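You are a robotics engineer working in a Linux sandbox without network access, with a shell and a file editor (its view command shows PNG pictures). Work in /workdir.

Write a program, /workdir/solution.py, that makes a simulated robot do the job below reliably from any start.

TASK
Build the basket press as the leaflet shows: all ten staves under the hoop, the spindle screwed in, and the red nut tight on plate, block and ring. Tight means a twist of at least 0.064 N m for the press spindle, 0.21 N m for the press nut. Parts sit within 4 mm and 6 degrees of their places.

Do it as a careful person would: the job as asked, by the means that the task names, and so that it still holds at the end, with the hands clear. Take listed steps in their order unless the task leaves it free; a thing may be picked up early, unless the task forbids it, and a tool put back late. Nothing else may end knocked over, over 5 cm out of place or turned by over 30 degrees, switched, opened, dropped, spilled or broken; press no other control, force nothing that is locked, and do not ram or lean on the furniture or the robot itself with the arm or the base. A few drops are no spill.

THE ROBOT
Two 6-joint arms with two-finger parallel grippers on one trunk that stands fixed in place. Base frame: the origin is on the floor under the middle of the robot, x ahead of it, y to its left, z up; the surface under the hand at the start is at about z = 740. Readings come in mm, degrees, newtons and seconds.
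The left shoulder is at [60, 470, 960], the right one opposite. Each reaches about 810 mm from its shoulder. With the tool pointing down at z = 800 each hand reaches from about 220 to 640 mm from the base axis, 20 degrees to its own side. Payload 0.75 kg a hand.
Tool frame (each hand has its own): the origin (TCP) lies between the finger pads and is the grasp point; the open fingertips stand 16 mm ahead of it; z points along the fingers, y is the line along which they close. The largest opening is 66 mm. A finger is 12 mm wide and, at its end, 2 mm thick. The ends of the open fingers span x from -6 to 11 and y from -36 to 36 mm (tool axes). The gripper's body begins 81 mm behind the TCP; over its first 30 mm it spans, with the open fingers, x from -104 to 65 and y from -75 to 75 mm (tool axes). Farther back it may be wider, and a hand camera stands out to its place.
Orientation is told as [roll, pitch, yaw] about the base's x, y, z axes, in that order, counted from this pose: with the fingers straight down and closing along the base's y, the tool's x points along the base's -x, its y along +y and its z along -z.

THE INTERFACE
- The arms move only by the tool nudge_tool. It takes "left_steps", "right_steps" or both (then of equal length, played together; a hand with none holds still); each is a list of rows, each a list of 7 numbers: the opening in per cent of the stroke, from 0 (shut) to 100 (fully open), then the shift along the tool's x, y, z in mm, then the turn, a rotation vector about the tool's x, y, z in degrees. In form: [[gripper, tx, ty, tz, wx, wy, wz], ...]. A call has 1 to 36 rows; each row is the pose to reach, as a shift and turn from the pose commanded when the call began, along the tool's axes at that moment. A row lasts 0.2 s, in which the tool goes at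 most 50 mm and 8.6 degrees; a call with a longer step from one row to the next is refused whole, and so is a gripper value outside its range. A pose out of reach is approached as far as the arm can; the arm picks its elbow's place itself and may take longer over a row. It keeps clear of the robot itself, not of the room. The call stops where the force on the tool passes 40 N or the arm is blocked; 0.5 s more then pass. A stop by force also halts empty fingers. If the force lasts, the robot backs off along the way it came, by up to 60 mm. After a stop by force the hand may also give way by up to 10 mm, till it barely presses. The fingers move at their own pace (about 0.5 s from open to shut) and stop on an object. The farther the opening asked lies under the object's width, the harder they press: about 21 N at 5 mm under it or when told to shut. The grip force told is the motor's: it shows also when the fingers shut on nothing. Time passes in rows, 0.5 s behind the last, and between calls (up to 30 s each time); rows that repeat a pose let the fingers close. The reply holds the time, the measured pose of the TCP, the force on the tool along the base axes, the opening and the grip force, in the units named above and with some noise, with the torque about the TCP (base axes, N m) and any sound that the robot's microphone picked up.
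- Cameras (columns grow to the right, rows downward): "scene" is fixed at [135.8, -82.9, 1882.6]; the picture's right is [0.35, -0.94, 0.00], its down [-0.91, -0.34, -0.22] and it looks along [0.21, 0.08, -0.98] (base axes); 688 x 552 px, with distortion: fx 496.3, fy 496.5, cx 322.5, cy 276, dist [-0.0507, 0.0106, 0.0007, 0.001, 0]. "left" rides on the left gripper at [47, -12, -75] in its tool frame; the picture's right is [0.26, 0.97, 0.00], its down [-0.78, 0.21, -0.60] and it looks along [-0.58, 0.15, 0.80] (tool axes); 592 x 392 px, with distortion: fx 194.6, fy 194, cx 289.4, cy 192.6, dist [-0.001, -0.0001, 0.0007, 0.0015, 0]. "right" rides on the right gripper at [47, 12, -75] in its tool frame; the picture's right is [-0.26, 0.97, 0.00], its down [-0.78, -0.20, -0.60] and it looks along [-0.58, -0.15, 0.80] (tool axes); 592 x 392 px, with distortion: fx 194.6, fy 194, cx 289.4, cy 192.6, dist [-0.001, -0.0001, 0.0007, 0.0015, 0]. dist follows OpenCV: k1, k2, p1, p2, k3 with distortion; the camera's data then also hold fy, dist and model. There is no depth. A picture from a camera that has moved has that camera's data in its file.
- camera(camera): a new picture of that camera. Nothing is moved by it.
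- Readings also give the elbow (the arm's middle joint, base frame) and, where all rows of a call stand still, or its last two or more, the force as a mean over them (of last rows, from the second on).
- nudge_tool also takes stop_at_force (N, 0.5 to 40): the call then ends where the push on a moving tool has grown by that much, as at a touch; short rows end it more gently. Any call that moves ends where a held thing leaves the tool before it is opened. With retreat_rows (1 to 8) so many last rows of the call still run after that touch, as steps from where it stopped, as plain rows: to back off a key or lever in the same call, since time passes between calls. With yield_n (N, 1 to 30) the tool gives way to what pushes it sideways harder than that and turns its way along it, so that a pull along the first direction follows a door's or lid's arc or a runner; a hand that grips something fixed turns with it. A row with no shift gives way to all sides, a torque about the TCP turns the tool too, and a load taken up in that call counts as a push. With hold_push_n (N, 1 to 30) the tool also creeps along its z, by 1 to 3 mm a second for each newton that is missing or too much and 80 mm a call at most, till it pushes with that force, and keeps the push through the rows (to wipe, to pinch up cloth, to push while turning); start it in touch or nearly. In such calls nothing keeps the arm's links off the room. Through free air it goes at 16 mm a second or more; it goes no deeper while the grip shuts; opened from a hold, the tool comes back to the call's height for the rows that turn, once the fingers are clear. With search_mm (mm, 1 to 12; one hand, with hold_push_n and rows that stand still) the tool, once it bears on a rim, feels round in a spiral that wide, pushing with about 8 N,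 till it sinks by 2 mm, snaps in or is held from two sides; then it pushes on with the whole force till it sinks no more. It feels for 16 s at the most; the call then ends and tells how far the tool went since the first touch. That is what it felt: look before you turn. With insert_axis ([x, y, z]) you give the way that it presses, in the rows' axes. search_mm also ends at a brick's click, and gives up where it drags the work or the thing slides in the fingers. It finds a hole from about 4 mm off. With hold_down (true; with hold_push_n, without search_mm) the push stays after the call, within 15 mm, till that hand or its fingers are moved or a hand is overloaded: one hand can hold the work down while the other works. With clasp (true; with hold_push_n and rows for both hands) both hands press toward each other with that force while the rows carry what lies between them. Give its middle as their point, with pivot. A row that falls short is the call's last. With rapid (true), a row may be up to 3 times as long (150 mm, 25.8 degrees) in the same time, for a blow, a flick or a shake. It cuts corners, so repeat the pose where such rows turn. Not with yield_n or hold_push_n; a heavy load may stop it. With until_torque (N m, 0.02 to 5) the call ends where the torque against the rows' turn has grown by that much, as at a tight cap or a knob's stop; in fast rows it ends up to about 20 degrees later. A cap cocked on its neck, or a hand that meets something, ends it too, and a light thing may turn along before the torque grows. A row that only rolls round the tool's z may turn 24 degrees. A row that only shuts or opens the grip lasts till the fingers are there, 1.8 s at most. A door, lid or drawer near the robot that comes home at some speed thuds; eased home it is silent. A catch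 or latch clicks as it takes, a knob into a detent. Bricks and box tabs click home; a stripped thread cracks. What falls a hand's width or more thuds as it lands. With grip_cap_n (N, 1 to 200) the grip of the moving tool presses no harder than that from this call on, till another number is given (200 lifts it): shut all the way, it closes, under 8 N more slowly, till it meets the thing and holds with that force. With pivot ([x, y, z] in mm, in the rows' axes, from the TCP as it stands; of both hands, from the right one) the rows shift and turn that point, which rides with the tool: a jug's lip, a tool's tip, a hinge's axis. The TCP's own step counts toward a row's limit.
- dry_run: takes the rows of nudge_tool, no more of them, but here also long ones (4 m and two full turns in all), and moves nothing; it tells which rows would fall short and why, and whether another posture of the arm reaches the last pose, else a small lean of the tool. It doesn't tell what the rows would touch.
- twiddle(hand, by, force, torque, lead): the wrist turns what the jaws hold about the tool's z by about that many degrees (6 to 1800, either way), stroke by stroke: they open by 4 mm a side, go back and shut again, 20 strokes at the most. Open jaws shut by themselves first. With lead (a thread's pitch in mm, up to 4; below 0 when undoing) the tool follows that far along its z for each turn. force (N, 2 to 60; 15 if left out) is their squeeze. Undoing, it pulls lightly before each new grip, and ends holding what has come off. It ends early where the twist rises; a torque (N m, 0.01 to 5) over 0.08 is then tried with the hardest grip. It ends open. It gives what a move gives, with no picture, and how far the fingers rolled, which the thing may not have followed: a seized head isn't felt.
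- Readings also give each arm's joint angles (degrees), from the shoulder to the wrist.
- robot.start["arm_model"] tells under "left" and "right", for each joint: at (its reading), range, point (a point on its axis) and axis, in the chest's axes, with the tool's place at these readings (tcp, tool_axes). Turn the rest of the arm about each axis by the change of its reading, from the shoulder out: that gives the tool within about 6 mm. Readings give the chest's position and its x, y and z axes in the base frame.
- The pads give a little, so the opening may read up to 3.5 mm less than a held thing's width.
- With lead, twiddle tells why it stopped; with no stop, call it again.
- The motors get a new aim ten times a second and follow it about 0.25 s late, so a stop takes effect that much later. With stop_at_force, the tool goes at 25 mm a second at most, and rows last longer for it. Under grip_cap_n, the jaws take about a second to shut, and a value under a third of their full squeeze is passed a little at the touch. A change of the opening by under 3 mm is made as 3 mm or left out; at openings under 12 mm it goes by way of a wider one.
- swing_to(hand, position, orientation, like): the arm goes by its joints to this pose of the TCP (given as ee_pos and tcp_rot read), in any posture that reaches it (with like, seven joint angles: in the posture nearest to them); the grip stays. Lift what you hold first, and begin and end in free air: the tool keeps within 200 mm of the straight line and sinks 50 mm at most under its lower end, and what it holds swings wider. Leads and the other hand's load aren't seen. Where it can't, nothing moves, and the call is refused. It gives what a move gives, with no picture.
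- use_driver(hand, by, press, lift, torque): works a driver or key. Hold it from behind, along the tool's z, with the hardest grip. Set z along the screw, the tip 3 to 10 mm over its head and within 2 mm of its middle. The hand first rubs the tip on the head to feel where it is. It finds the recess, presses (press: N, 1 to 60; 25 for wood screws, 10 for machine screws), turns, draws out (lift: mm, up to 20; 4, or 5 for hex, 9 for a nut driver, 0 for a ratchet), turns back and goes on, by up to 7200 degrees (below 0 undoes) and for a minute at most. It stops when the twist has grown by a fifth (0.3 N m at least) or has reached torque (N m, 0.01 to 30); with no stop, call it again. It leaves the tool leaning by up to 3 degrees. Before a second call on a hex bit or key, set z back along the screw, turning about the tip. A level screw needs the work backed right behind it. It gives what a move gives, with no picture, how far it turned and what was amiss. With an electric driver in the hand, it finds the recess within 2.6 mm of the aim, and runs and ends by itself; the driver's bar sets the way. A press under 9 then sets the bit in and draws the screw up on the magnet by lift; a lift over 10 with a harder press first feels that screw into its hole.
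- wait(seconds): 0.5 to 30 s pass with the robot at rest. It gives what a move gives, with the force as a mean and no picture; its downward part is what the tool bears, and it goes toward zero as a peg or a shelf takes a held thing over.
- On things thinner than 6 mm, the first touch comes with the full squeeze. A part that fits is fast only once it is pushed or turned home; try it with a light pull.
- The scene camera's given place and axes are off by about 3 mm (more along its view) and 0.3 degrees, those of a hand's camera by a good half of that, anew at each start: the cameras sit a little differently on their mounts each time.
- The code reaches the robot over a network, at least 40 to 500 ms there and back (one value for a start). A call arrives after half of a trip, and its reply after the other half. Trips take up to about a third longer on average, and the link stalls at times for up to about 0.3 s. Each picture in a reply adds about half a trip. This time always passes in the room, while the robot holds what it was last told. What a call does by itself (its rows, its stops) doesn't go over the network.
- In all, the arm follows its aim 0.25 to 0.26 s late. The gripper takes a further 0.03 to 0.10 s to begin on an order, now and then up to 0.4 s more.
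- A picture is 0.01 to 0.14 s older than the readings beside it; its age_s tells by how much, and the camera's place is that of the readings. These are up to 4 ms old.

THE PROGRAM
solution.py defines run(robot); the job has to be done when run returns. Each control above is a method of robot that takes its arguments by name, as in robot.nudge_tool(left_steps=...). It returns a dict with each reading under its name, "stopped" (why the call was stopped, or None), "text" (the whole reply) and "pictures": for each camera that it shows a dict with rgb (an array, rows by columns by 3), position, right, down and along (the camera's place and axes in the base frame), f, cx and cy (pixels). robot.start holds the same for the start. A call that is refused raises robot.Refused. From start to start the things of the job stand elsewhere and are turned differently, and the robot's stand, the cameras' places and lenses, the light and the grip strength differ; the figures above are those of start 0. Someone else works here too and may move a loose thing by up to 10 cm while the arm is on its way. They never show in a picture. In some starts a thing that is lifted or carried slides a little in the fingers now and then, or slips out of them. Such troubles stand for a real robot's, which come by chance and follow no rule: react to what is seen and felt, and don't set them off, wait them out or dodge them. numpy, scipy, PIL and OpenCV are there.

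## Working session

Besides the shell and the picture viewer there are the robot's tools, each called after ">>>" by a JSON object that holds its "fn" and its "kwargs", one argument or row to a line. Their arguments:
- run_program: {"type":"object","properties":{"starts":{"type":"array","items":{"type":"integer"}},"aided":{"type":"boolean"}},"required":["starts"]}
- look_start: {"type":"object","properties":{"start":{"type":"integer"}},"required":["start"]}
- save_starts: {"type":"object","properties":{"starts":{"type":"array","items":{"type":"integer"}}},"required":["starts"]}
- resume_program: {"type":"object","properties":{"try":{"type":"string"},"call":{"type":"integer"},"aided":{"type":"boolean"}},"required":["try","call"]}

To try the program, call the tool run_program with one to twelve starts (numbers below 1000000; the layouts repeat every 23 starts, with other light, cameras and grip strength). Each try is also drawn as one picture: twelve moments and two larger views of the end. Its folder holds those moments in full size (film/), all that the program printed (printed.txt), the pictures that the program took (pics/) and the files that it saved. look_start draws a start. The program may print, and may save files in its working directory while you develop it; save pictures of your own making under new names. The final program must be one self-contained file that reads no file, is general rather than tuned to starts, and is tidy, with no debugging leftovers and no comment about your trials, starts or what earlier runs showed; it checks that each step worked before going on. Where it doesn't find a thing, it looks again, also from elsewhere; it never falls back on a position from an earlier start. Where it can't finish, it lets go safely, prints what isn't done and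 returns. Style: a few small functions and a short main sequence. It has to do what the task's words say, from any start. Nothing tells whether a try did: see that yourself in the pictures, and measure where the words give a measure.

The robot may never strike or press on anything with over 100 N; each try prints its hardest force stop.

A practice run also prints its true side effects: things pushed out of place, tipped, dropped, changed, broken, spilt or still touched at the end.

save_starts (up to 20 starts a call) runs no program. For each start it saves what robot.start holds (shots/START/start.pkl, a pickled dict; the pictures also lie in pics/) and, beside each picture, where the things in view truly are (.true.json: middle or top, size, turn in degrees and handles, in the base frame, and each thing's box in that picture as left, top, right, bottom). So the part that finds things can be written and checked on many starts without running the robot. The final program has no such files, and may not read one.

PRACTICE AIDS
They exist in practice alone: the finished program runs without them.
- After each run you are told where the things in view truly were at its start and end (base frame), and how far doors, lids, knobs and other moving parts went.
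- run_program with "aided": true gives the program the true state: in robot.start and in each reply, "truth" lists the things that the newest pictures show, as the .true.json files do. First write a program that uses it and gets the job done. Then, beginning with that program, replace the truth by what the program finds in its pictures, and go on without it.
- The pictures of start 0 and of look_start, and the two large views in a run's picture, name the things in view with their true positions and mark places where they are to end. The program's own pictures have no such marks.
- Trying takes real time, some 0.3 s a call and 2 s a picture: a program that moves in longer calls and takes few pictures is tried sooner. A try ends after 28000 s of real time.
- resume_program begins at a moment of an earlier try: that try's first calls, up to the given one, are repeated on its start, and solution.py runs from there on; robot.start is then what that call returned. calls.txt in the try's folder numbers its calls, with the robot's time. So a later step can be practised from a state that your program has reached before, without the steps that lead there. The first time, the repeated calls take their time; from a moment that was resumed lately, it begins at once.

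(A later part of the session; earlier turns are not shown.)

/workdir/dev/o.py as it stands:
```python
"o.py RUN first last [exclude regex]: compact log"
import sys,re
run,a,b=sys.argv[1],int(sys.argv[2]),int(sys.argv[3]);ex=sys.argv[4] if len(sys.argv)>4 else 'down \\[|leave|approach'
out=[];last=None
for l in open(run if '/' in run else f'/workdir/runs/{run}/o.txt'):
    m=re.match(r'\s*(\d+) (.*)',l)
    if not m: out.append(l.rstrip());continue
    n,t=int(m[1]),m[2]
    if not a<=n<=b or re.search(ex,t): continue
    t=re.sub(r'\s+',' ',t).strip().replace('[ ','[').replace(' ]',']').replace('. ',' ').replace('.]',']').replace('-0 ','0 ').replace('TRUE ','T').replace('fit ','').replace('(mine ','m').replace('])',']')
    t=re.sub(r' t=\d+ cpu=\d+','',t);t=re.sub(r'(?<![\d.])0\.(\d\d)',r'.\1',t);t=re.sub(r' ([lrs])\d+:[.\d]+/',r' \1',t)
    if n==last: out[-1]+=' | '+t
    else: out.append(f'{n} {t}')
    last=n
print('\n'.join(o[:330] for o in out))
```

>>> {"fn": "run_program", "kwargs": {
  "starts": [27,29,32,25,28,24,34,35],
  "aided": true
}}

```text
start 27: the program ran to its end; ended at 2525 s after 1243 calls; force stops 0; side effects: none; picture: runs/037_start27/film.png
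truly, at the start (base frame, mm): oak stave middle [410.0, 440.0, 800.0], turned -88.0 degrees; oak stave middle [411.0, 398.0, 800.0], turned -88.0 degrees; oak stave middle [413.0, 356.0, 800.0], turned -88.0 degrees; oak stave middle [414.0, 314.0, 800.0], turned -88.0 degrees; oak stave middle [415.0, 272.0, 800.0], turned -88.0 degrees; oak stave middle [490.0, 443.0, 800.0], turned -88.0 degrees; oak stave middle [491.0, 401.0, 800.0], turned -88.0 degrees; oak stave middle [493.0, 359.0, 800.0], turned -88.0 degrees; oak stave middle [494.0, 317.0, 800.0], turned -88.0 degrees; oak stave middle [495.0, 275.0, 800.0], turned -88.0 degrees; basket hoop middle [481.0, -135.0, 749.0], turned -89.0 degrees; press plate middle [627.0, -36.0, 784.0], turned -89.0 degrees; thrust ring middle [373.0, -147.0, 745.0], turned 3.0 degrees; press spindle middle [567.0, -308.0, 819.0], turned -81.0 degrees; press nut middle [347.0, 102.0, 753.0], turned -96.0 degrees; pressure gauge middle [468.0, 570.0, 790.0], turned -90.0 degrees
truly, at the end (base frame, mm): oak stave middle [488.0, 85.0, 832.0], turned 90.0 degrees; oak stave middle [527.0, 30.0, 832.0], turned 162.0 degrees; oak stave middle [563.0, 31.0, 832.0], turned -162.0 degrees; oak stave middle [499.0, 118.0, 832.0], turned -126.0 degrees; oak stave middle [592.0, 119.0, 832.0], turned 126.0 degrees; oak stave middle [499.0, 51.0, 832.0], turned 126.0 degrees; oak stave middle [591.0, 51.0, 832.0], turned -126.0 degrees; oak stave middle [527.0, 140.0, 832.0], turned -163.0 degrees; oak stave middle [563.0, 139.0, 832.0], turned 162.0 degrees; oak stave middle [602.0, 85.0, 832.0], turned -90.0 degrees; basket hoop middle [544.0, 85.0, 876.0], turned -148.0 degrees; press plate middle [545.0, 85.0, 826.0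], turned -66.0 degrees; pressure block middle [544.0, 85.0, 881.0], turned -28.0 degrees; thrust ring middle [546.0, 85.0, 897.0], turned 48.0 degrees; press nut middle [545.0, 85.0, 915.0], turned 53.0 degrees; stave holder middle [441.0, 363.0, 754.0], turned -87.0 degrees
Trouble with the hoop: the hoop slipped from the fingers.
Trouble with the hoop: the hoop does not go into its place.
Trouble with the ring: the ring slipped from the fingers.
The press is built.

start 29: the program ran to its end; ended at 1792 s after 909 calls; force stops 0; side effects: bp ring is still touched; picture: runs/037_start29/film.png
truly, at the start (base frame, mm): oak stave middle [578.0, 418.0, 800.0], turned -112.0 degrees; oak stave middle [562.0, 379.0, 800.0], turned -112.0 degrees; oak stave middle [546.0, 340.0, 800.0], turned -112.0 degrees; oak stave middle [531.0, 301.0, 800.0], turned -112.0 degrees; oak stave middle [515.0, 262.0, 800.0], turned -112.0 degrees; oak stave middle [652.0, 389.0, 800.0], turned -112.0 degrees; oak stave middle [636.0, 350.0, 800.0], turned -112.0 degrees; oak stave middle [621.0, 311.0, 800.0], turned -112.0 degrees; oak stave middle [605.0, 272.0, 800.0], turned -112.0 degrees; oak stave middle [589.0, 233.0, 800.0], turned -112.0 degrees; basket hoop middle [363.0, 8.0, 749.0], turned 80.0 degrees; press plate middle [583.0, -101.0, 784.0], turned -105.0 degrees; pressure block middle [434.0, -311.0, 751.0], turned -60.0 degrees; thrust ring middle [526.0, -234.0, 745.0], turned -64.0 degrees; press spindle middle [579.0, -318.0, 819.0], turned -121.0 degrees; press nut middle [412.0, 213.0, 753.0], turned -21.0 degrees
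truly, at the end (base frame, mm): oak stave middle [527.0, 90.0, 832.0], turned 18.0 degrees; oak stave middle [591.0, 68.0, 832.0], turned -53.0 degrees; oak stave middle [563.0, 89.0, 832.0], turned -18.0 degrees; oak stave middle [592.0, 1.0, 832.0], turned -126.0 degrees; oak stave middle [501.0, 67.0, 832.0], turned -126.0 degrees; oak stave middle [603.0, 35.0, 832.0], turned -90.0 degrees; oak stave middle [563.0, -19.0, 832.0], turned -162.0 degrees; oak stave middle [527.0, -19.0, 832.0], turned 162.0 degrees; oak stave middle [498.0, 1.0, 832.0], turned -54.0 degrees; oak stave middle [488.0, 35.0, 832.0], turned -90.0 degrees; basket hoop middle [546.0, 35.0, 876.0], turned 67.0 degrees; press plate middle [545.0, 35.0, 826.0], turned -122.0 degrees; pressure block middle [545.0, 35.0, 881.0], turned 76.0 degrees; thrust ring middle [260.0, -389.0, 1075.0], turned -93.0 degrees; press spindle middle [545.0, 35.0, 845.0], turned 147.0 degrees; press nut middle [412.0, 213.0, 753.0], turned -21.0 degrees
Trouble with the other five staves: the stave slipped from the fingers.
Trouble with the ring: a place is out of the right arm's reach.
Trouble with the ring: no room to put the ring down.
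Trouble with the ring: no room to put the ring down.
Trouble with the ring: no room to put the ring down.
Trouble with the ring: no room to put the ring down.
Trouble with the ring: no room to put the ring down.
Not done: the ring, starting the nut, tightening the nut

start 32: the program ran to its end; ended at 1867 s after 1005 calls; force stops 0; side effects: none; picture: runs/037_start32/film.png
truly, at the start (base frame, mm): oak stave middle [559.0, 413.0, 800.0], turned -100.0 degrees; oak stave middle [552.0, 371.0, 800.0], turned -100.0 degrees; oak stave middle [545.0, 330.0, 800.0], turned -100.0 degrees; oak stave middle [537.0, 289.0, 800.0], turned -100.0 degrees; oak stave middle [530.0, 247.0, 800.0], turned -100.0 degrees; oak stave middle [638.0, 399.0, 800.0], turned -100.0 degrees; oak stave middle [631.0, 357.0, 800.0], turned -100.0 degrees; oak stave middle [623.0, 316.0, 800.0], turned -100.0 degrees; oak stave middle [616.0, 275.0, 800.0], turned -100.0 degrees; oak stave middle [609.0, 233.0, 800.0], turned -100.0 degrees; basket hoop middle [317.0, -43.0, 749.0], turned 76.0 degrees; press plate middle [577.0, -118.0, 784.0], turned 110.0 degrees; pressure block middle [632.0, -424.0, 751.0], turned 170.0 degrees; thrust ring middle [525.0, -259.0, 745.0], turned 130.0 degrees; press spindle middle [682.0, -234.0, 819.0], turned -102.0 degrees; press nut middle [318.0, 161.0, 753.0], turned -3.0 degrees
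truly, at the end (base frame, mm): oak stave middle [602.0, 35.0, 832.0], turned 90.0 degrees; oak stave middle [563.0, 90.0, 832.0], turned -17.0 degrees; oak stave middle [591.0, 1.0, 832.0], turned 54.0 degrees; oak stave middle [591.0, 69.0, 832.0], turned 126.0 degrees; oak stave middle [528.0, 89.0, 832.0], turned -162.0 degrees; oak stave middle [499.0, 69.0, 832.0], turned -126.0 degrees; oak stave middle [563.0, -19.0, 832.0], turned 18.0 degrees; oak stave middle [487.0, 35.0, 832.0], turned -90.0 degrees; oak stave middle [499.0, 1.0, 832.0], turned -54.0 degrees; oak stave middle [527.0, -20.0, 832.0], turned -18.0 degrees; basket hoop middle [544.0, 35.0, 876.0], turned -170.0 degrees; press plate middle [545.0, 35.0, 826.0], turned 75.0 degrees; pressure block middle [545.0, 35.0, 881.0], turned -101.0 degrees; thrust ring middle [546.0, 35.0, 897.0], turned 82.0 degrees; press nut middle [545.0, 35.0, 915.0], turned -123.0 degrees; pressure gauge middle [468.0, 520.0, 790.0], turned -90.0 degrees
The press is built.

start 25: the program ran to its end; ended at 2107 s after 1096 calls; force stops 0; side effects: none; picture: runs/037_start25/film.png
truly, at the start (base frame, mm): oak stave middle [505.0, 367.0, 800.0], turned -89.0 degrees; oak stave middle [506.0, 325.0, 800.0], turned -89.0 degrees; oak stave middle [506.0, 283.0, 800.0], turned -89.0 degrees; oak stave middle [507.0, 241.0, 800.0], turned -89.0 degrees; oak stave middle [507.0, 199.0, 800.0], turned -89.0 degrees; oak stave middle [585.0, 368.0, 800.0], turned -89.0 degrees; oak stave middle [586.0, 326.0, 800.0], turned -89.0 degrees; oak stave middle [586.0, 284.0, 800.0], turned -89.0 degrees; oak stave middle [587.0, 242.0, 800.0], turned -89.0 degrees; oak stave middle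 [587.0, 200.0, 800.0], turned -89.0 degrees; basket hoop middle [454.0, -169.0, 749.0], turned 21.0 degrees; press plate middle [629.0, -130.0, 784.0], turned -97.0 degrees; pressure block middle [697.0, -254.0, 751.0], turned 116.0 degrees; thrust ring middle [368.0, -310.0, 745.0], turned -49.0 degrees; press spindle middle [580.0, -358.0, 819.0], turned -120.0 degrees; press nut middle [361.0, 90.0, 753.0], turned 173.0 degrees
truly, at the end (base frame, mm): oak stave middle [591.0, 1.0, 832.0], turned 54.0 degrees; oak stave middle [589.0, 67.0, 832.0], turned 126.0 degrees; oak stave middle [499.0, 69.0, 832.0], turned -128.0 degrees; oak stave middle [527.0, 90.0, 832.0], turned -162.0 degrees; oak stave middle [563.0, 90.0, 832.0], turned 162.0 degrees; oak stave middle [563.0, -20.0, 832.0], turned 18.0 degrees; oak stave middle [527.0, -20.0, 832.0], turned -18.0 degrees; oak stave middle [489.0, 35.0, 832.0], turned 90.0 degrees; oak stave middle [499.0, 1.0, 832.0], turned -54.0 degrees; oak stave middle [602.0, 35.0, 832.0], turned -90.0 degrees; basket hoop middle [546.0, 33.0, 876.0], turned 119.0 degrees; press plate middle [546.0, 35.0, 826.0], turned -113.0 degrees; pressure block middle [545.0, 35.0, 881.0], turned 114.0 degrees; thrust ring middle [545.0, 35.0, 897.0], turned -138.0 degrees; press nut middle [545.0, 35.0, 915.0], turned -129.0 degrees; pressure gauge middle [468.0, 520.0, 790.0], turned -90.0 degrees
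Trouble with the other five staves: the stave slipped from the fingers.
Trouble with the plate: the plate slipped from the fingers.
The press is built.

start 28: the program ran to its end; ended at 2164 s after 1155 calls; force stops 0; side effects: none; picture: runs/037_start28/film.png
truly, at the start (base frame, mm): oak stave middle [502.0, 328.0, 800.0], turned -82.0 degrees; oak stave middle [508.0, 287.0, 800.0], turned -82.0 degrees; oak stave middle [514.0, 245.0, 800.0], turned -82.0 degrees; oak stave middle [519.0, 203.0, 800.0], turned -82.0 degrees; oak stave middle [525.0, 162.0, 800.0], turned -82.0 degrees; oak stave middle [581.0, 339.0, 800.0], turned -82.0 degrees; oak stave middle [587.0, 298.0, 800.0], turned -82.0 degrees; oak stave middle [593.0, 256.0, 800.0], turned -82.0 degrees; oak stave middle [599.0, 215.0, 800.0], turned -82.0 degrees; oak stave middle [605.0, 173.0, 800.0], turned -82.0 degrees; basket hoop middle [370.0, -87.0, 749.0], turned -19.0 degrees; press plate middle [667.0, -125.0, 784.0], turned -102.0 degrees; pressure block middle [433.0, -253.0, 751.0], turned 73.0 degrees; thrust ring middle [415.0, -359.0, 745.0], turned -57.0 degrees; press spindle middle [567.0, -266.0, 819.0], turned -99.0 degrees; press nut middle [714.0, 250.0, 753.0], turned -60.0 degrees
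truly, at the end (base frame, mm): oak stave middle [613.0, 39.0, 832.0], turned 162.0 degrees; oak stave middle [653.0, -15.0, 832.0], turned -90.0 degrees; oak stave middle [577.0, 40.0, 832.0], turned -162.0 degrees; oak stave middle [613.0, -70.0, 832.0], turned -162.0 degrees; oak stave middle [642.0, -49.0, 832.0], turned -126.0 degrees; oak stave middle [549.0, 19.0, 832.0], turned -126.0 degrees; oak stave middle [538.0, -15.0, 832.0], turned -90.0 degrees; oak stave middle [641.0, 19.0, 832.0], turned -54.0 degrees; oak stave middle [548.0, -49.0, 832.0], turned -54.0 degrees; oak stave middle [578.0, -69.0, 832.0], turned 162.0 degrees; basket hoop middle [595.0, -15.0, 876.0], turned -98.0 degrees; press plate middle [595.0, -15.0, 826.0], turned -117.0 degrees; pressure block middle [595.0, -14.0, 881.0], turned -16.0 degrees; thrust ring middle [595.0, -15.0, 897.0], turned -133.0 degrees; press nut middle [595.0, -15.0, 915.0], turned 107.0 degrees; pressure gauge middle [518.0, 470.0, 790.0], turned -90.0 degrees
The press is built.

start 24: the program ran to its end; ended at 1791 s after 991 calls; force stops 0; side effects: none; picture: runs/037_start24/film.png
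truly, at the start (base frame, mm): oak stave middle [462.0, 387.0, 800.0], turned -60.0 degrees; oak stave middle [483.0, 350.0, 800.0], turned -60.0 degrees; oak stave middle [503.0, 314.0, 800.0], turned -60.0 degrees; oak stave middle [524.0, 277.0, 800.0], turned -60.0 degrees; oak stave middle [545.0, 241.0, 800.0], turned -60.0 degrees; oak stave middle [532.0, 426.0, 800.0], turned -60.0 degrees; oak stave middle [552.0, 390.0, 800.0], turned -60.0 degrees; oak stave middle [573.0, 353.0, 800.0], turned -60.0 degrees; oak stave middle [594.0, 316.0, 800.0], turned -60.0 degrees; oak stave middle [614.0, 280.0, 800.0], turned -60.0 degrees; basket hoop middle [346.0, 71.0, 749.0], turned 171.0 degrees; press plate middle [565.0, -136.0, 784.0], turned 108.0 degrees; pressure block middle [615.0, -381.0, 751.0], turned -93.0 degrees; thrust ring middle [394.0, -144.0, 745.0], turned -20.0 degrees; press spindle middle [474.0, -316.0, 819.0], turned -107.0 degrees; press nut middle [361.0, 287.0, 753.0], turned 163.0 degrees
truly, at the end (base frame, mm): oak stave middle [592.0, 69.0, 832.0], turned 126.0 degrees; oak stave middle [500.0, 67.0, 832.0], turned 54.0 degrees; oak stave middle [498.0, 1.0, 832.0], turned -53.0 degrees; oak stave middle [488.0, 35.0, 832.0], turned -90.0 degrees; oak stave middle [592.0, 1.0, 832.0], turned -126.0 degrees; oak stave middle [527.0, 90.0, 832.0], turned -162.0 degrees; oak stave middle [563.0, 89.0, 832.0], turned 162.0 degrees; oak stave middle [527.0, -20.0, 832.0], turned -18.0 degrees; oak stave middle [563.0, -20.0, 832.0], turned -162.0 degrees; oak stave middle [602.0, 35.0, 832.0], turned -90.0 degrees; basket hoop middle [544.0, 34.0, 876.0], turned -58.0 degrees; press plate middle [545.0, 35.0, 826.0], turned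 -178.0 degrees; pressure block middle [545.0, 35.0, 881.0], turned -108.0 degrees; thrust ring middle [545.0, 35.0, 897.0], turned 57.0 degrees; press nut middle [545.0, 35.0, 915.0], turned -125.0 degrees; pressure gauge middle [468.0, 520.0, 790.0], turned -90.0 degrees
The press is built.

start 34: the program ran to its end; ended at 2257 s after 1067 calls; force stops 0; side effects: none; picture: runs/037_start34/film.png
truly, at the start (base frame, mm): oak stave middle [530.0, 280.0, 800.0], turned -92.0 degrees; oak stave middle [528.0, 238.0, 800.0], turned -92.0 degrees; oak stave middle [526.0, 196.0, 800.0], turned -92.0 degrees; oak stave middle [525.0, 154.0, 800.0], turned -92.0 degrees; oak stave middle [523.0, 112.0, 800.0], turned -92.0 degrees; oak stave middle [610.0, 277.0, 800.0], turned -92.0 degrees; oak stave middle [608.0, 235.0, 800.0], turned -92.0 degrees; oak stave middle [606.0, 193.0, 800.0], turned -92.0 degrees; oak stave middle [605.0, 151.0, 800.0], turned -92.0 degrees; oak stave middle [603.0, 109.0, 800.0], turned -92.0 degrees; basket hoop middle [320.0, -204.0, 749.0], turned -96.0 degrees; press plate middle [625.0, -204.0, 784.0], turned -12.0 degrees; pressure block middle [468.0, -286.0, 751.0], turned 175.0 degrees; thrust ring middle [520.0, -404.0, 745.0], turned 92.0 degrees; press spindle middle [642.0, -415.0, 819.0], turned -115.0 degrees; press nut middle [406.0, 108.0, 753.0], turned -10.0 degrees
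truly, at the end (base frame, mm): oak stave middle [488.0, -65.0, 832.0], turned 90.0 degrees; oak stave middle [603.0, -65.0, 832.0], turned -90.0 degrees; oak stave middle [528.0, -120.0, 832.0], turned 162.0 degrees; oak stave middle [592.0, -31.0, 832.0], turned -53.0 degrees; oak stave middle [499.0, -31.0, 832.0], turned -126.0 degrees; oak stave middle [563.0, -11.0, 832.0], turned -18.0 degrees; oak stave middle [527.0, -10.0, 832.0], turned -162.0 degrees; oak stave middle [591.0, -99.0, 832.0], turned -126.0 degrees; oak stave middle [500.0, -98.0, 832.0], turned -54.0 degrees; basket hoop middle [545.0, -64.0, 876.0], turned 28.0 degrees; press plate middle [545.0, -65.0, 826.0], turned -12.0 degrees; pressure block middle [545.0, -64.0, 881.0], turned 84.0 degrees; thrust ring middle [545.0, -64.0, 897.0], turned 15.0 degrees; press nut middle [545.0, -65.0, 915.0], turned -55.0 degrees; pressure gauge middle [468.0, 420.0, 790.0], turned -90.0 degrees; sight glass middle [545.0, 420.0, 787.0], turned -90.0 degrees
Trouble with the hoop: the hoop is not where it was.
The press is built.

start 35: the program ran to its end; ended at 2240 s after 1189 calls; force stops 0; side effects: none; picture: runs/037_start35/film.png
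truly, at the start (base frame, mm): oak stave middle [484.0, 328.0, 800.0], turned -89.0 degrees; oak stave middle [485.0, 286.0, 800.0], turned -89.0 degrees; oak stave middle [486.0, 244.0, 800.0], turned -89.0 degrees; oak stave middle [487.0, 202.0, 800.0], turned -89.0 degrees; oak stave middle [488.0, 160.0, 800.0], turned -89.0 degrees; oak stave middle [564.0, 330.0, 800.0], turned -89.0 degrees; oak stave middle [565.0, 288.0, 800.0], turned -89.0 degrees; oak stave middle [566.0, 246.0, 800.0], turned -89.0 degrees; oak stave middle [567.0, 204.0, 800.0], turned -89.0 degrees; oak stave middle [568.0, 162.0, 800.0], turned -89.0 degrees; basket hoop middle [320.0, -114.0, 749.0], turned -176.0 degrees; press plate middle [552.0, -146.0, 784.0], turned 179.0 degrees; pressure block middle [688.0, -343.0, 751.0], turned -124.0 degrees; thrust ring middle [541.0, -275.0, 745.0], turned 160.0 degrees; press spindle middle [447.0, -354.0, 819.0], turned -94.0 degrees; press nut middle [368.0, 256.0, 753.0], turned 110.0 degrees
truly, at the end (base frame, mm): oak stave middle [563.0, 39.0, 832.0], turned 162.0 degrees; oak stave middle [602.0, -15.0, 832.0], turned 90.0 degrees; oak stave middle [528.0, 40.0, 832.0], turned 17.0 degrees; oak stave middle [528.0, -70.0, 832.0], turned -18.0 degrees; oak stave middle [487.0, -15.0, 832.0], turned -90.0 degrees; oak stave middle [500.0, -48.0, 832.0], turned -54.0 degrees; oak stave middle [592.0, 19.0, 832.0], turned -54.0 degrees; oak stave middle [592.0, -49.0, 832.0], turned -126.0 degrees; oak stave middle [499.0, 19.0, 832.0], turned -126.0 degrees; basket hoop middle [544.0, -14.0, 876.0], turned -116.0 degrees; press plate middle [545.0, -15.0, 826.0], turned 135.0 degrees; pressure block middle [545.0, -14.0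, 881.0], turned -137.0 degrees; thrust ring middle [545.0, -15.0, 897.0], turned -145.0 degrees; press nut middle [545.0, -15.0, 915.0], turned 17.0 degrees; spindle holder middle [442.0, -356.0, 760.0], turned -94.0 degrees; stave holder middle [518.0, 247.0, 754.0], turned -88.0 degrees
Trouble with the first five staves: a place is out of the right arm's reach.
Trouble with the first five staves: a place is out of the right arm's reach.
Trouble with starting the nut: the nut is not in its place.
The press is built.
```

```bash
cd /workdir; for s in 29 35 27 25 34; do echo "== $s"; grep -n -E "TROUBLE|searched" runs/037_start$s/o.txt | cut -c1-230; done; n=$(grep -m1 "plan ring" runs/037_start29/o.txt | awk '{print $1}'); python3 dev/o.py 037_start29 $n 2000 'down \[' | head -50
```

```text
== 29
223: 276 TROUBLE the stave slipped from the fingers t=570 cpu=129
231: 296   searched 0.72 rack [523.6 305.4 799.5] [-0.  0.  1.] TRUE [527. 303. 800.] yaw -111 tilt 3 (mine [-3.4  2.4 -0.5])
643: 881 TROUBLE a place is out of the right arm's reach t=1677 cpu=247
649: 887 TROUBLE no room to put the ring down t=1696 cpu=250
654: 891 TROUBLE no room to put the ring down t=1713 cpu=253
659: 895 TROUBLE no room to put the ring down t=1730 cpu=256
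664: 899 TROUBLE no room to put the ring down t=1747 cpu=258
669: 903 TROUBLE no room to put the ring down t=1764 cpu=261
== 35
87: 116 TROUBLE a place is out of the right arm's reach t=308 cpu=71
131: 179 TROUBLE a place is out of the right arm's reach t=464 cpu=95
779:1070 TROUBLE the nut is not in its place t=2036 cpu=265
== 27
356: 425 TROUBLE the hoop slipped from the fingers t=849 cpu=132
364: 443   searched -1.00 None [5000.    -0.1  749.5] [-0. -0.  1.] TRUE [398. -55. 749.] yaw -82 tilt 0 (mine [4602.    54.9    0.5])
372: 458   searched -1.00 None [5000.     0.   749.5] [0. 0. 1.] TRUE [398. -55. 749.] yaw -82 tilt 0 (mine [4602.    55.     0.5])
454: 574 TROUBLE the hoop does not go into its place t=1150 cpu=160
695: 975 TROUBLE the ring slipped from the fingers t=1977 cpu=249
703: 995   searched -1.00 None [5000.   -0.  745.] [0. 0. 1.] TRUE [ 368. -151.  745.] yaw -1 tilt 0 (mine [4632.  151.   -0.])
711:1011   searched -1.00 None [5000.    0.  745.] [0. 0. 1.] TRUE [ 368. -151.  745.] yaw -1 tilt 0 (mine [4632.  151.   -0.])
== 25
398: 472 TROUBLE the stave slipped from the fingers t=863 cpu=141
406: 490   searched 0.73 None [436.8 185.5 754. ] [-1.  0. -0.] TRUE [442. 190. 754.] yaw -169 tilt 90 (mine [-5.2 -4.5  0. ])
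543: 733 TROUBLE the plate slipped from the fingers t=1455 cpu=213
551: 753   searched -1.00 None [5000.    0.  784.] [0. 0. 1.] TRUE [ 621. -185.  784.] yaw -99 tilt 0 (mine [4379.  185.    0.])
559: 771   searched -1.00 None [5000.   -0.  784.] [-0.  0.  1.] TRUE [ 621. -185.  784.] yaw -99 tilt 0 (mine [4379.  185.    0.])
== 34
474: 599 TROUBLE the hoop is not where it was t=1290 cpu=173
788 base 14 .80* r302 l213 | guess block .58* .62 | placed [0.1 -0.3 0 0 0 -0] T[546 35 881] yaw 76 tilt 0 m[-3.8 4.7 0.3] | STEP ['the ring'] | plan ring R8/w36/t50/z21/d3 to seat
790 approach right [0 0 50]
792 base 18 .61* .61 r67 | ring 1 .35* .77* r64
794 base 18 .53* .51 .58 r33 | ring 1 .76* r50
799 gripped 35.0 miss [0.3 0.5 -0.6] [-0.2 -0.9 0.6]
800 leave right [0 0 36]
802 ring 1 .81* r47 | in hand [0.3 -0.1 -0.9 0.1 -0.4 -0.1] T[522 -234 783] yaw -65 tilt 1 m[0.6 7.8 0.3] | approach right [0 0 12]
804 base 15 .74* r280 | ring 1 .71* .71 r50
809 base 15 .76* r328 l257 | ring 1 .69* .70 r49 | ring 1 .50* l15 | align [-0.9 2.2 -4.4 0.2 0.6 -0.1] T[542 36 923] yaw 25 tilt 1 m[-2.3 4.2 0.8]
814 base 15 .79* r308 l255 | ring 1 .71* .69 r50 | ring 1 .50* l15 | align [-0.2 0.1 0 0.1 0 -0] T[544 36 928] yaw 26 tilt 1 m[-2.2 3.8 0.3]
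822 wiggled [3.6 -1.6 16.2 -0.4 -1.3 -0.4] [5.6 5.1 3.6]
824 base 15 .73* r335 l252 | ring 1 .29* .42* .51* r42 | ring 1 .45* l15 | height 26.8 owed 9.5 T[546 37 915] yaw 7 tilt 38 m[-2.5 3.6 9]
829 base 15 .73* r321 l254 | ring 1 .56* .51 r46 | ring 1 .40* l15 | align [-1.1 -0.6 -3.9 0.1 -2.8 -0.2] T[546 37 916] yaw 12 tilt 21 m[-4.2 1.5 8.3]
835 base 15 .78* r325 l252 | ring 1 .42* .66* r45 | ring 1 .26* l14 | align [-3.2 -0.1 -5.3 -0.1 6.3 -0.1] T[546 38 917] yaw 12 tilt 24 m[-5.2 -0.4 6]
841 base 15 .79* r307 l252 | ring 1 .50* .50 .21 r56 | ring 1 .26* l14 | align [1.1 0.2 -3.6 0.3 0.8 -0.4] T[548 41 920] yaw 13 tilt 19 m[-5.6 0.1 4.7]
849 wiggled [2.1 -0.7 25.4 -0.2 -1.1 -0.4] [3.1 1.2 1.9]
851 base 15 .80* r302 l252 | ring 1 .26* .26 .30 r38 | guess ring .31* .69* .44 .43 .49 | ring 1 .59* l17 | height 22.5 owed 7.7 T[549 41 918] yaw 11 tilt 26 m[-2.8 6.1 1.2]
856 base 15 .79* r139 l255 | ring 1 .63* .69 r34 | ring 1 .36* l17 | align [1.7 4 -4.7 0.2 0.5 0.4] T[541 35 923] yaw 15 tilt 2 m[-1.7 8.4 0.6]
861 base 15 .73* r170 l258 | ring 1 .64* .65 r38 | ring 1 .45* l17 | align [-0.4 -3.5 0.7 0.6 1.9 0.3] T[546 31 928] yaw 15 tilt 2 m[-1 7.1 1]
866 base 15 .79* r139 l255 | ring 1 .55* .69* r34 | ring 1 .55* l17 | align [-0.6 4.6 -4.8 -0.2 -2.1 0.7] T[540 36 923] yaw 15 tilt 1 m[-2.5 5.6 0.4]
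871 base 15 .79* r153 l252 | ring 1 .63* .72* r34 | ring 1 .36* l17 | align [2.7 0.1 -3.4 -0.2 -1.6 0.9] T[544 35 924] yaw 15 tilt 1 m[-0.9 7.3 0.8]
876 base 15 .73* r179 l253 | ring 1 .72* r38 | ring 1 .45* l17 | align [-0.5 -0.1 -0.3 0 -0.1 1] T[543 34 928] yaw 16 tilt 1 m[-1.2 5.5 -0]
881 TROUBLE a place is out of the right arm's reach | leave right [0 0 36]
886 base 18 .76* r218 l401 | ring 1 .67* .60 r40 | ring 1 .74* l34 | shown [0.7 0 -1.4 0 1.5 -0.4] T[376 -5 837] yaw 59 tilt 2 m[-0.3 3.6 -0.5]
887 TROUBLE no room to put the ring down
890 base 18 .77* r206 l468 | ring 1 .66* .70 r42 | ring 1 .78* l35 | shown [0 -0.1 -0.2 -0.1 0.1 0] T[376 -5 836] yaw 59 tilt 2 m[-0.6 2.8 -1.1]
891 TROUBLE no room to put the ring down
894 base 18 .79* r202 l405 | ring 1 .70* .68 r42 | ring 1 .79* l34 | shown [0.2 0.1 0.1 0 -0.3 0.1] T[376 -5 835] yaw 59 tilt 2 m[-0.7 2.8 -1.2]
895 TROUBLE no room to put the ring down
898 base 18 .81* r199 l410 | ring 1 .72* r42 | ring 1 .72* l34 | shown [0 0.1 0 0 0.2 0.1] T[376 -5 834] yaw 59 tilt 2 m[-0.8 2.6 -0.8]
899 TROUBLE no room to put the ring down
902 base 18 .80* r197 l410 | ring 1 .71* .71 r44 | ring 1 .82* l34 | shown [0 0 0.1 0 0.3 0.1] T[376 -5 834] yaw 59 tilt 2 m[-0.8 2.5 -1.3]
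903 TROUBLE no room to put the ring down
906 base 18 .79* r196 l411 | ring 1 .73* r43 | ring 1 .80* l35 | shown [0 0.1 0 0 -0.2 0.2] T[376 -5 833] yaw 59 tilt 2 m[-0.8 2.5 -0.5]
909 END
```

```bash
cd /workdir; python3 dev/o.py 037_start29 809 824 'xxx' | cut -c1-260; python3 dev/rd.py 037_start29 813 823 thrust | cut -c1-220; cat dev/rd.py | head -20
```

```text
809 base 15 .76* r328 l257 | ring 1 .69* .70 r49 | ring 1 .50* l15 | align [-0.9 2.2 -4.4 0.2 0.6 -0.1] T[542 36 923] yaw 25 tilt 1 m[-2.3 4.2 0.8]
814 base 15 .79* r308 l255 | ring 1 .71* .69 r50 | ring 1 .50* l15 | align [-0.2 0.1 0 0.1 0 -0] T[544 36 928] yaw 26 tilt 1 m[-2.2 3.8 0.3]
815 down [2.4 0.4 23] 4.9 [2.1 1.8 0.4]
816 down [2.1 0.8 18.5] 0.5 [-1.6 -1 0.8]
817 down [2.6 0.7 15.2] 1.7 [-3.1 -2.1 2.2]
818 down [3.4 1.3 13.3] 4.8 [-2.5 -3.4 3.2]
819 down [3.5 2.3 9.8] 1.5 [-1.6 -0.3 3.4]
820 down [4 3 9.1] 5.8 [-5.3 -5.3 8]
821 down [4.1 3.5 8.6] 10.4 [-6.9 -7.7 9.8]
822 wiggled [3.6 -1.6 16.2 -0.4 -1.3 -0.4] [5.6 5.1 3.6]
824 base 15 .73* r335 l252 | ring 1 .29* .42* .51* r42 | ring 1 .45* l15 | height 26.8 owed 9.5 T[546 37 915] yaw 7 tilt 38 m[-2.5 3.6 9]
815 r 3 t1604 [537, 39, 937] w 35.0 g 20.8 F [2, 2, 0] ('ring', [547, 36, 928], 25, 1) 
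816 r 3 t1605 [537, 40, 933] w 35.0 g 21.3 F [-2, -1, 1] ('ring', [547, 37, 924], 25, 1) 
817 r 3 t1606 [537, 40, 929] w 35.0 g 20.9 F [-3, -2, 2] ('ring', [547, 37, 920], 25, 2) 
818 r 3 t1607 [538, 40, 927] w 35.0 g 20.9 F [-2, -3, 3] ('ring', [547, 37, 919], 22, 11) 
819 r 3 t1608 [538, 41, 924] w 34.6 g 20.9 F [-2, 0, 3] ('ring', [547, 37, 916], 10, 34) 
820 r 3 t1610 [538, 42, 923] w 34.3 g 20.9 F [-5, -5, 8] ('ring', [547, 37, 916], 8, 35) 
821 r 3 t1611 [538, 43, 923] w 34.3 g 20.4 F [-7, -8, 10] ('ring', [547, 37, 915], 7, 37) 
822 r 11 t1614 [537, 41, 922] w 34.3 g 21.1 F [6, 5, 4] ('ring', [546, 37, 915], 7, 38) 
"rd.py RUN first last [name]: readings and the truth of the nearest thing"
import sys,pickle,numpy as np
log=pickle.load(open(f'/workdir/runs/{sys.argv[1]}/log.pkl','rb'));a,b=map(int,sys.argv[2:4]);nm=sys.argv[4] if len(sys.argv)>4 else ''
for n,name,k,r in log:
    if a<=n<=b and name!='camera' and 'refused' not in r:
        s='left' if 'left_steps' in k else 'right';rows=k.get(s+'_steps',[]);p=np.array(r[s+'_ee_pos'])
        T=[t for t in r.get('truth') or [] if nm in t['name']];t=min(T,key=lambda t:np.linalg.norm(p-t['centre'])) if T else None
        print(n,s[0],len(rows),'t%.0f'%r['time'],p.round().astype(int).tolist(),'w',r[s+'_gripper_width'],'g',r[s+'_finger_force'],'F',np.round(r[s+'_contact_force']).astype(int).tolist(),t and (t['name'].split()[-1],[int(c) for c in t['centre']],int(t['yaw']),t['tilt']),(r['stopped'] or '')[:60])
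```

```bash
cd /workdir; python3 dev/o.py 037_start35 60 215 'down \[' | cut -c1-260
```

```text
65 base 1 .87* l145 r173 | stave 1 .89* l68 | stave 1 .86* r31 | align [0.4 0.3 0.1 0 0 0] T[562 40 856] yaw 162 tilt 1 m[8.4 -3 -0.7]
73 wiggled [-0.5 0.6 0.7 -0.3 0.1 0.3] [7.6 -6.2 -2.8]
75 base 1 .82* l174 r168 | stave 1 .82* l50 | stave 1 .77* r21 | height 0.5 owed 0.0 T[562 41 833] yaw 162 tilt 1 m[7.8 -3.1 -0.3]
76 leave left [0 0 50]
79 base 1 .83* l125 r168 | guess stave .83* .87 | placed [-0.1 0.1 0 0 -0.2 -0.1] T[563 40 832] yaw 162 tilt 0 m[6.7 -3 0.2] | plan stave R15/w28/t60/z103/d0 to seat
82 approach right [0 0 50]
85 rack 17 .86* r309 | base 2 .89* r49
87 base 2 .88* r136
94 gripped 26.9 miss [2.2 -0.9 0.4] [-0.2 -0.6 -0.1]
95 leave right [0 0 36]
97 stave 1 .92* r87 | in hand [2.6 0.2 1.6 0.1 -2.9 -0.9] T[558 44 885] yaw 162 tilt 1 m[7.5 -1.2 -0.8] | approach right [0 0 12]
99 stave 1 .92* r86
105 base 1 .79* r47 l161 | stave 1 .93* r86 | stave 1 .62* l35 | align [4.1 -3.6 -3.1 0.4 -0.8 0.1] T[598 -19 854] yaw 89 tilt 1 m[7.5 -1.1 -1.8]
110 base 1 .79* r46 l163 | stave 1 .92* r87 | stave 1 .59* l36 | align [-0.1 -1.2 -0.4 0.6 -0.8 -0.1] T[600 -15 856] yaw 89 tilt 1 m[7.8 -0.9 -1.1]
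116 TROUBLE a place is out of the right arm's reach | leave right [-11.7 -9.7 32.6]
123 base 18 .72* r326 l609 | stave 1 .91* r86 | stave 1 .82* l62 | shown [-0.8 0 -0.9 -0.4 -2.9 0.6] T[365 2 884] yaw -137 tilt 3 m[8.8 -1.5 1.3]
124 approach right [0 0 12]
126 rack 17 .90* r140 | base 1 .69* .86* r32 | stave 1 .78* r86
132 base 1 .80* r53 l165 | stave 1 .75* r87 | stave 1 .84* l50 | align [-0.3 -1.7 -0.5 -0.5 -0.1 -0.6] T[590 18 855] yaw 125 tilt 0 m[7.4 -2 -0.3]
146 base 1 .84* r93 l156 | stave 1 .84* r85 | stave 1 .80* l35 | height -1.7 owed 9.8 T[592 20 832] yaw 126 tilt 1 m[8 -2.6 -1.5]
148 leave right [11.3 10.2 32.6]
151 base 1 .79* r29 l161 | guess stave .58* .85* | placed [0.2 0.2 -2.7 0.1 0.2 -0.2] T[592 20 832] yaw 126 tilt 1 m[7.1 -3.9 -2.5]
158 stave 1 .80* l45 | POCKET 0 | plan stave R25/w28/t60/z107/d0 to seat
161 approach right [0 0 50]
163 rack 17 .89* r82 | base 2 .89* r52
165 base 2 .86* r142
174 gripped 26.9 miss [2.4 1.4 -0.6] [-0.1 -2 0.5]
175 leave right [0 0 36]
177 stave 1 .89* r86 | in hand [3.7 -0.1 0.3 -0.8 -3.9 0.7] T[593 15 890] yaw 125 tilt 1 m[7.7 -1.5 -1.5] | approach right [0 0 12]
179 stave 1 .53* .88* r87 | TROUBLE a place is out of the right arm's reach
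184 base 18 .75* r328 l321 | stave 1 .93* r86 | stave 1 .65* l63 | shown [0.8 0.2 -0.3 0 -0.2 -0.1] T[368 -1 885] yaw -136 tilt 1 m[9.7 -1.2 -0.8]
185 approach right [0 0 12]
187 rack 17 .89* r100 | stave 1 .89* r87
193 base 1 .79* r46 l163 | stave 1 .92* r87 | stave 1 .83* l54 | align [1.2 -6 -2.8 -1 -0.3 -0.8] T[587 15 853] yaw 125 tilt 1 m[8.4 -2.4 -0.5]
198 base 1 .79* r36 l163 | stave 1 .92* r87 | stave 1 .85* l56 | align [0.6 -0.3 0 -1 -0.1 -1] T[592 19 856] yaw 125 tilt 1 m[7.7 -2.7 -0.7]
213 base 1 .82* r77 l156 | stave 1 .86* r87 | stave 1 .79* l38 | height -1.4 owed 7.6 T[592 20 832] yaw 125 tilt 1 m[8 -2.7 -1.1]
215 leave right [0 0 36]
```

```bash
cd /workdir; python3 dev/rd.py 037_start27 412 428 hoop | cut -c1-200; echo; python3 dev/rd.py 037_start27 968 977 thrust | cut -c1-200; echo; python3 dev/rd.py 037_start25 726 735 plate | cut -c1-200; echo;  python3 dev/rd.py 037_start25 466 474 oak | cut -c1-200; echo; python3 dev/rd.py 037_start29 272 278 oak | cut -c1-200
```

```text
413 r 3 t831 [439, -93, 786] w 26.0 g 0.1 F [-3, -2, 0] ('hoop', [481, -135, 749], -89, 0) 
414 r 2 t832 [440, -92, 788] w 26.0 g 0.0 F [-2, -2, 1] ('hoop', [481, -135, 749], -89, 0) 
415 r 6 t834 [440, -88, 776] w 26.0 g 0.1 F [0, 0, 1] ('hoop', [481, -135, 749], -89, 0) 
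416 r 3 t835 [439, -93, 775] w 26.0 g 0.2 F [-1, -1, -1] ('hoop', [481, -135, 749], -89, 0) 
417 r 5 t837 [440, -91, 765] w 26.0 g 0.1 F [2, 0, 2] ('hoop', [481, -135, 749], -89, 0) 
418 r 2 t838 [439, -93, 764] w 26.0 g 0.1 F [0, 0, 1] ('hoop', [481, -135, 749], -89, 0) 
419 r 3 t840 [439, -93, 763] w 13.8 g 33.1 F [-1, 0, 6] ('hoop', [482, -136, 750], -89, 0) 
420 r 5 t841 [437, -95, 768] w 13.8 g 33.1 F [3, 2, -6] ('hoop', [479, -139, 754], -89, 2) 
421 r 4 t843 [435, -96, 769] w 13.8 g 33.4 F [0, 0, -6] ('hoop', [477, -140, 755], -89, 3) 
422 r 4 t844 [438, -92, 773] w 13.8 g 33.1 F [-2, -1, -4] ('hoop', [481, -136, 760], -89, 2) 
423 r 3 t846 [437, -94, 805] w 13.8 g 33.8 F [2, 1, -5] ('hoop', [479, -138, 791], -89, 2) 
425 r 13 t849 [304, 0, 841] w 0.0 g 26.0 F [0, -2, 0] ('hoop', [398, -55, 749], -82, 0) stopped in row 8 (right hand): the held thing left the tool;
426 r 3 t851 [304, 0, 842] w 10.0 g 0.0 F [0, 1, 0] ('hoop', [398, -55, 749], -82, 0) 
427 r 30 t858 [269, -400, 1089] w 10.0 g 0.0 F [2, 2, 2] ('hoop', [398, -55, 749], -82, 0) 
428 r 3 t859 [268, -401, 1089] w 66.0 g 0.0 F [0, 0, 0] ('hoop', [398, -55, 749], -82, 0) 

969 r 3 t1968 [380, -149, 772] w 49.7 g 0.0 F [-2, -1, -1] ('ring', [373, -147, 745], 3, 0) 
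970 r 3 t1969 [380, -149, 767] w 49.7 g 0.0 F [-2, 0, 2] ('ring', [373, -147, 745], 3, 0) 
971 r 3 t1970 [380, -149, 765] w 49.7 g 0.0 F [0, 0, 1] ('ring', [373, -147, 745], 3, 0) 
972 r 2 t1972 [380, -150, 763] w 49.7 g 0.0 F [0, 0, 2] ('ring', [373, -147, 745], 3, 0) 
973 r 3 t1973 [380, -150, 763] w 34.2 g 33.1 F [0, -1, 2] ('ring', [372, -147, 745], 2, 0) 
974 r 5 t1975 [380, -150, 773] w 34.2 g 33.2 F [2, 1, -2] ('ring', [372, -149, 755], 2, 1) 
975 r 3 t1977 [379, -151, 807] w 0.0 g 23.8 F [-1, 0, -1] ('ring', [368, -151, 745], -1, 0) stopped in row 3 (right hand): the held thing left the tool;
976 r 3 t1978 [379, -151, 807] w 10.0 g 0.1 F [0, -1, 0] ('ring', [368, -151, 745], -1, 0) 
977 r 35 t1986 [271, -400, 1089] w 10.0 g 0.0 F [2, 1, 2] ('ring', [368, -151, 745], -1, 0) 

726 r 3 t1447 [615, -122, 833] w 55.9 g 0.1 F [1, 0, 2] ('plate', [629, -130, 784], -97, 0) 
727 r 2 t1448 [615, -122, 832] w 55.9 g 0.1 F [1, 1, 1] ('plate', [629, -130, 784], -97, 0) 
728 r 2 t1449 [613, -124, 829] w 55.9 g 0.0 F [1, 2, 0] ('plate', [629, -130, 784], -97, 0) 
729 r 3 t1450 [613, -124, 829] w 41.3 g 21.1 F [0, 1, 1] ('plate', [628, -131, 784], -97, 0) 
730 r 5 t1452 [614, -124, 837] w 41.3 g 20.9 F [5, 3, -4] ('plate', [628, -132, 791], -97, 2) 
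731 r 4 t1453 [614, -125, 886] w 41.9 g 0.1 F [2, 1, -1] ('plate', [627, -138, 787], -100, 3) 
733 r 23 t1455 [614, -126, 892] w 0.0 g 16.5 F [1, 0, 0] ('plate', [621, -185, 784], -99, 0) stopped in row 1 (right hand): the held thing left the tool;
734 r 3 t1457 [614, -126, 892] w 10.0 g 0.0 F [1, -1, 0] ('plate', [621, -185, 784], -99, 0) 
735 r 34 t1464 [269, -399, 1090] w 10.0 g 0.0 F [3, 1, 2] ('plate', [621, -185, 784], -99, 0) 

466 l 2 t852 [580, 286, 843] w 20.0 g 0.0 F [-2, 0, 2] ('stave', [580, 286, 800], -90, 0) 
467 l 2 t853 [580, 283, 844] w 20.0 g 0.0 F [-5, 1, 0] ('stave', [580, 286, 800], -90, 0) 
468 l 3 t854 [580, 283, 844] w 8.9 g 20.7 F [-6, 1, 0] ('stave', [580, 286, 800], -90, 1) 
469 l 11 t857 [581, 284, 873] w 8.9 g 21.6 F [0, -1, -3] ('stave', [580, 287, 829], -90, 2) 
470 l 3 t858 [579, 285, 905] w 8.9 g 21.3 F [1, 0, -3] ('stave', [578, 289, 861], -90, 2) 
472 l 22 t863 [424, 91, 1073] w 0.0 g 16.4 F [2, -1, 0] ('stave', [498, 69, 832], -126, 0) stopped in row 14 (left hand): the held thing left the tool;
473 l 3 t864 [424, 91, 1072] w 10.0 g 0.0 F [1, -2, 1] ('stave', [498, 69, 832], -126, 0) 
474 l 29 t871 [271, 400, 1091] w 10.0 g 0.0 F [3, -1, 3] ('stave', [442, 190, 754], -169, 90) 

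272 l 2 t563 [528, 300, 865] w 19.9 g 0.0 F [-2, 0, 1] ('stave', [527, 302, 800], -111, 0) 
273 l 5 t564 [531, 300, 857] w 19.9 g 0.0 F [1, 0, 1] ('stave', [527, 302, 800], -111, 0) 
274 l 3 t566 [528, 301, 854] w 19.9 g 0.1 F [2, -2, 0] ('stave', [527, 302, 800], -111, 0) 
275 l 3 t567 [528, 301, 854] w 9.1 g 20.7 F [3, 0, 4] ('stave', [527, 302, 800], -111, 0) 
276 l 11 t570 [526, 302, 873] w 0.0 g 16.2 F [-1, 0, 0] ('stave', [527, 303, 800], -111, 3) stopped in row 9 (left hand): the held thing left the tool; 
277 l 3 t571 [525, 302, 873] w 10.1 g 0.1 F [-3, 1, -1] ('stave', [527, 303, 800], -111, 3) 
278 l 31 t578 [271, 399, 1089] w 10.1 g 0.1 F [3, -1, 2] ('stave', [527, 303, 800], -111, 3) 
```

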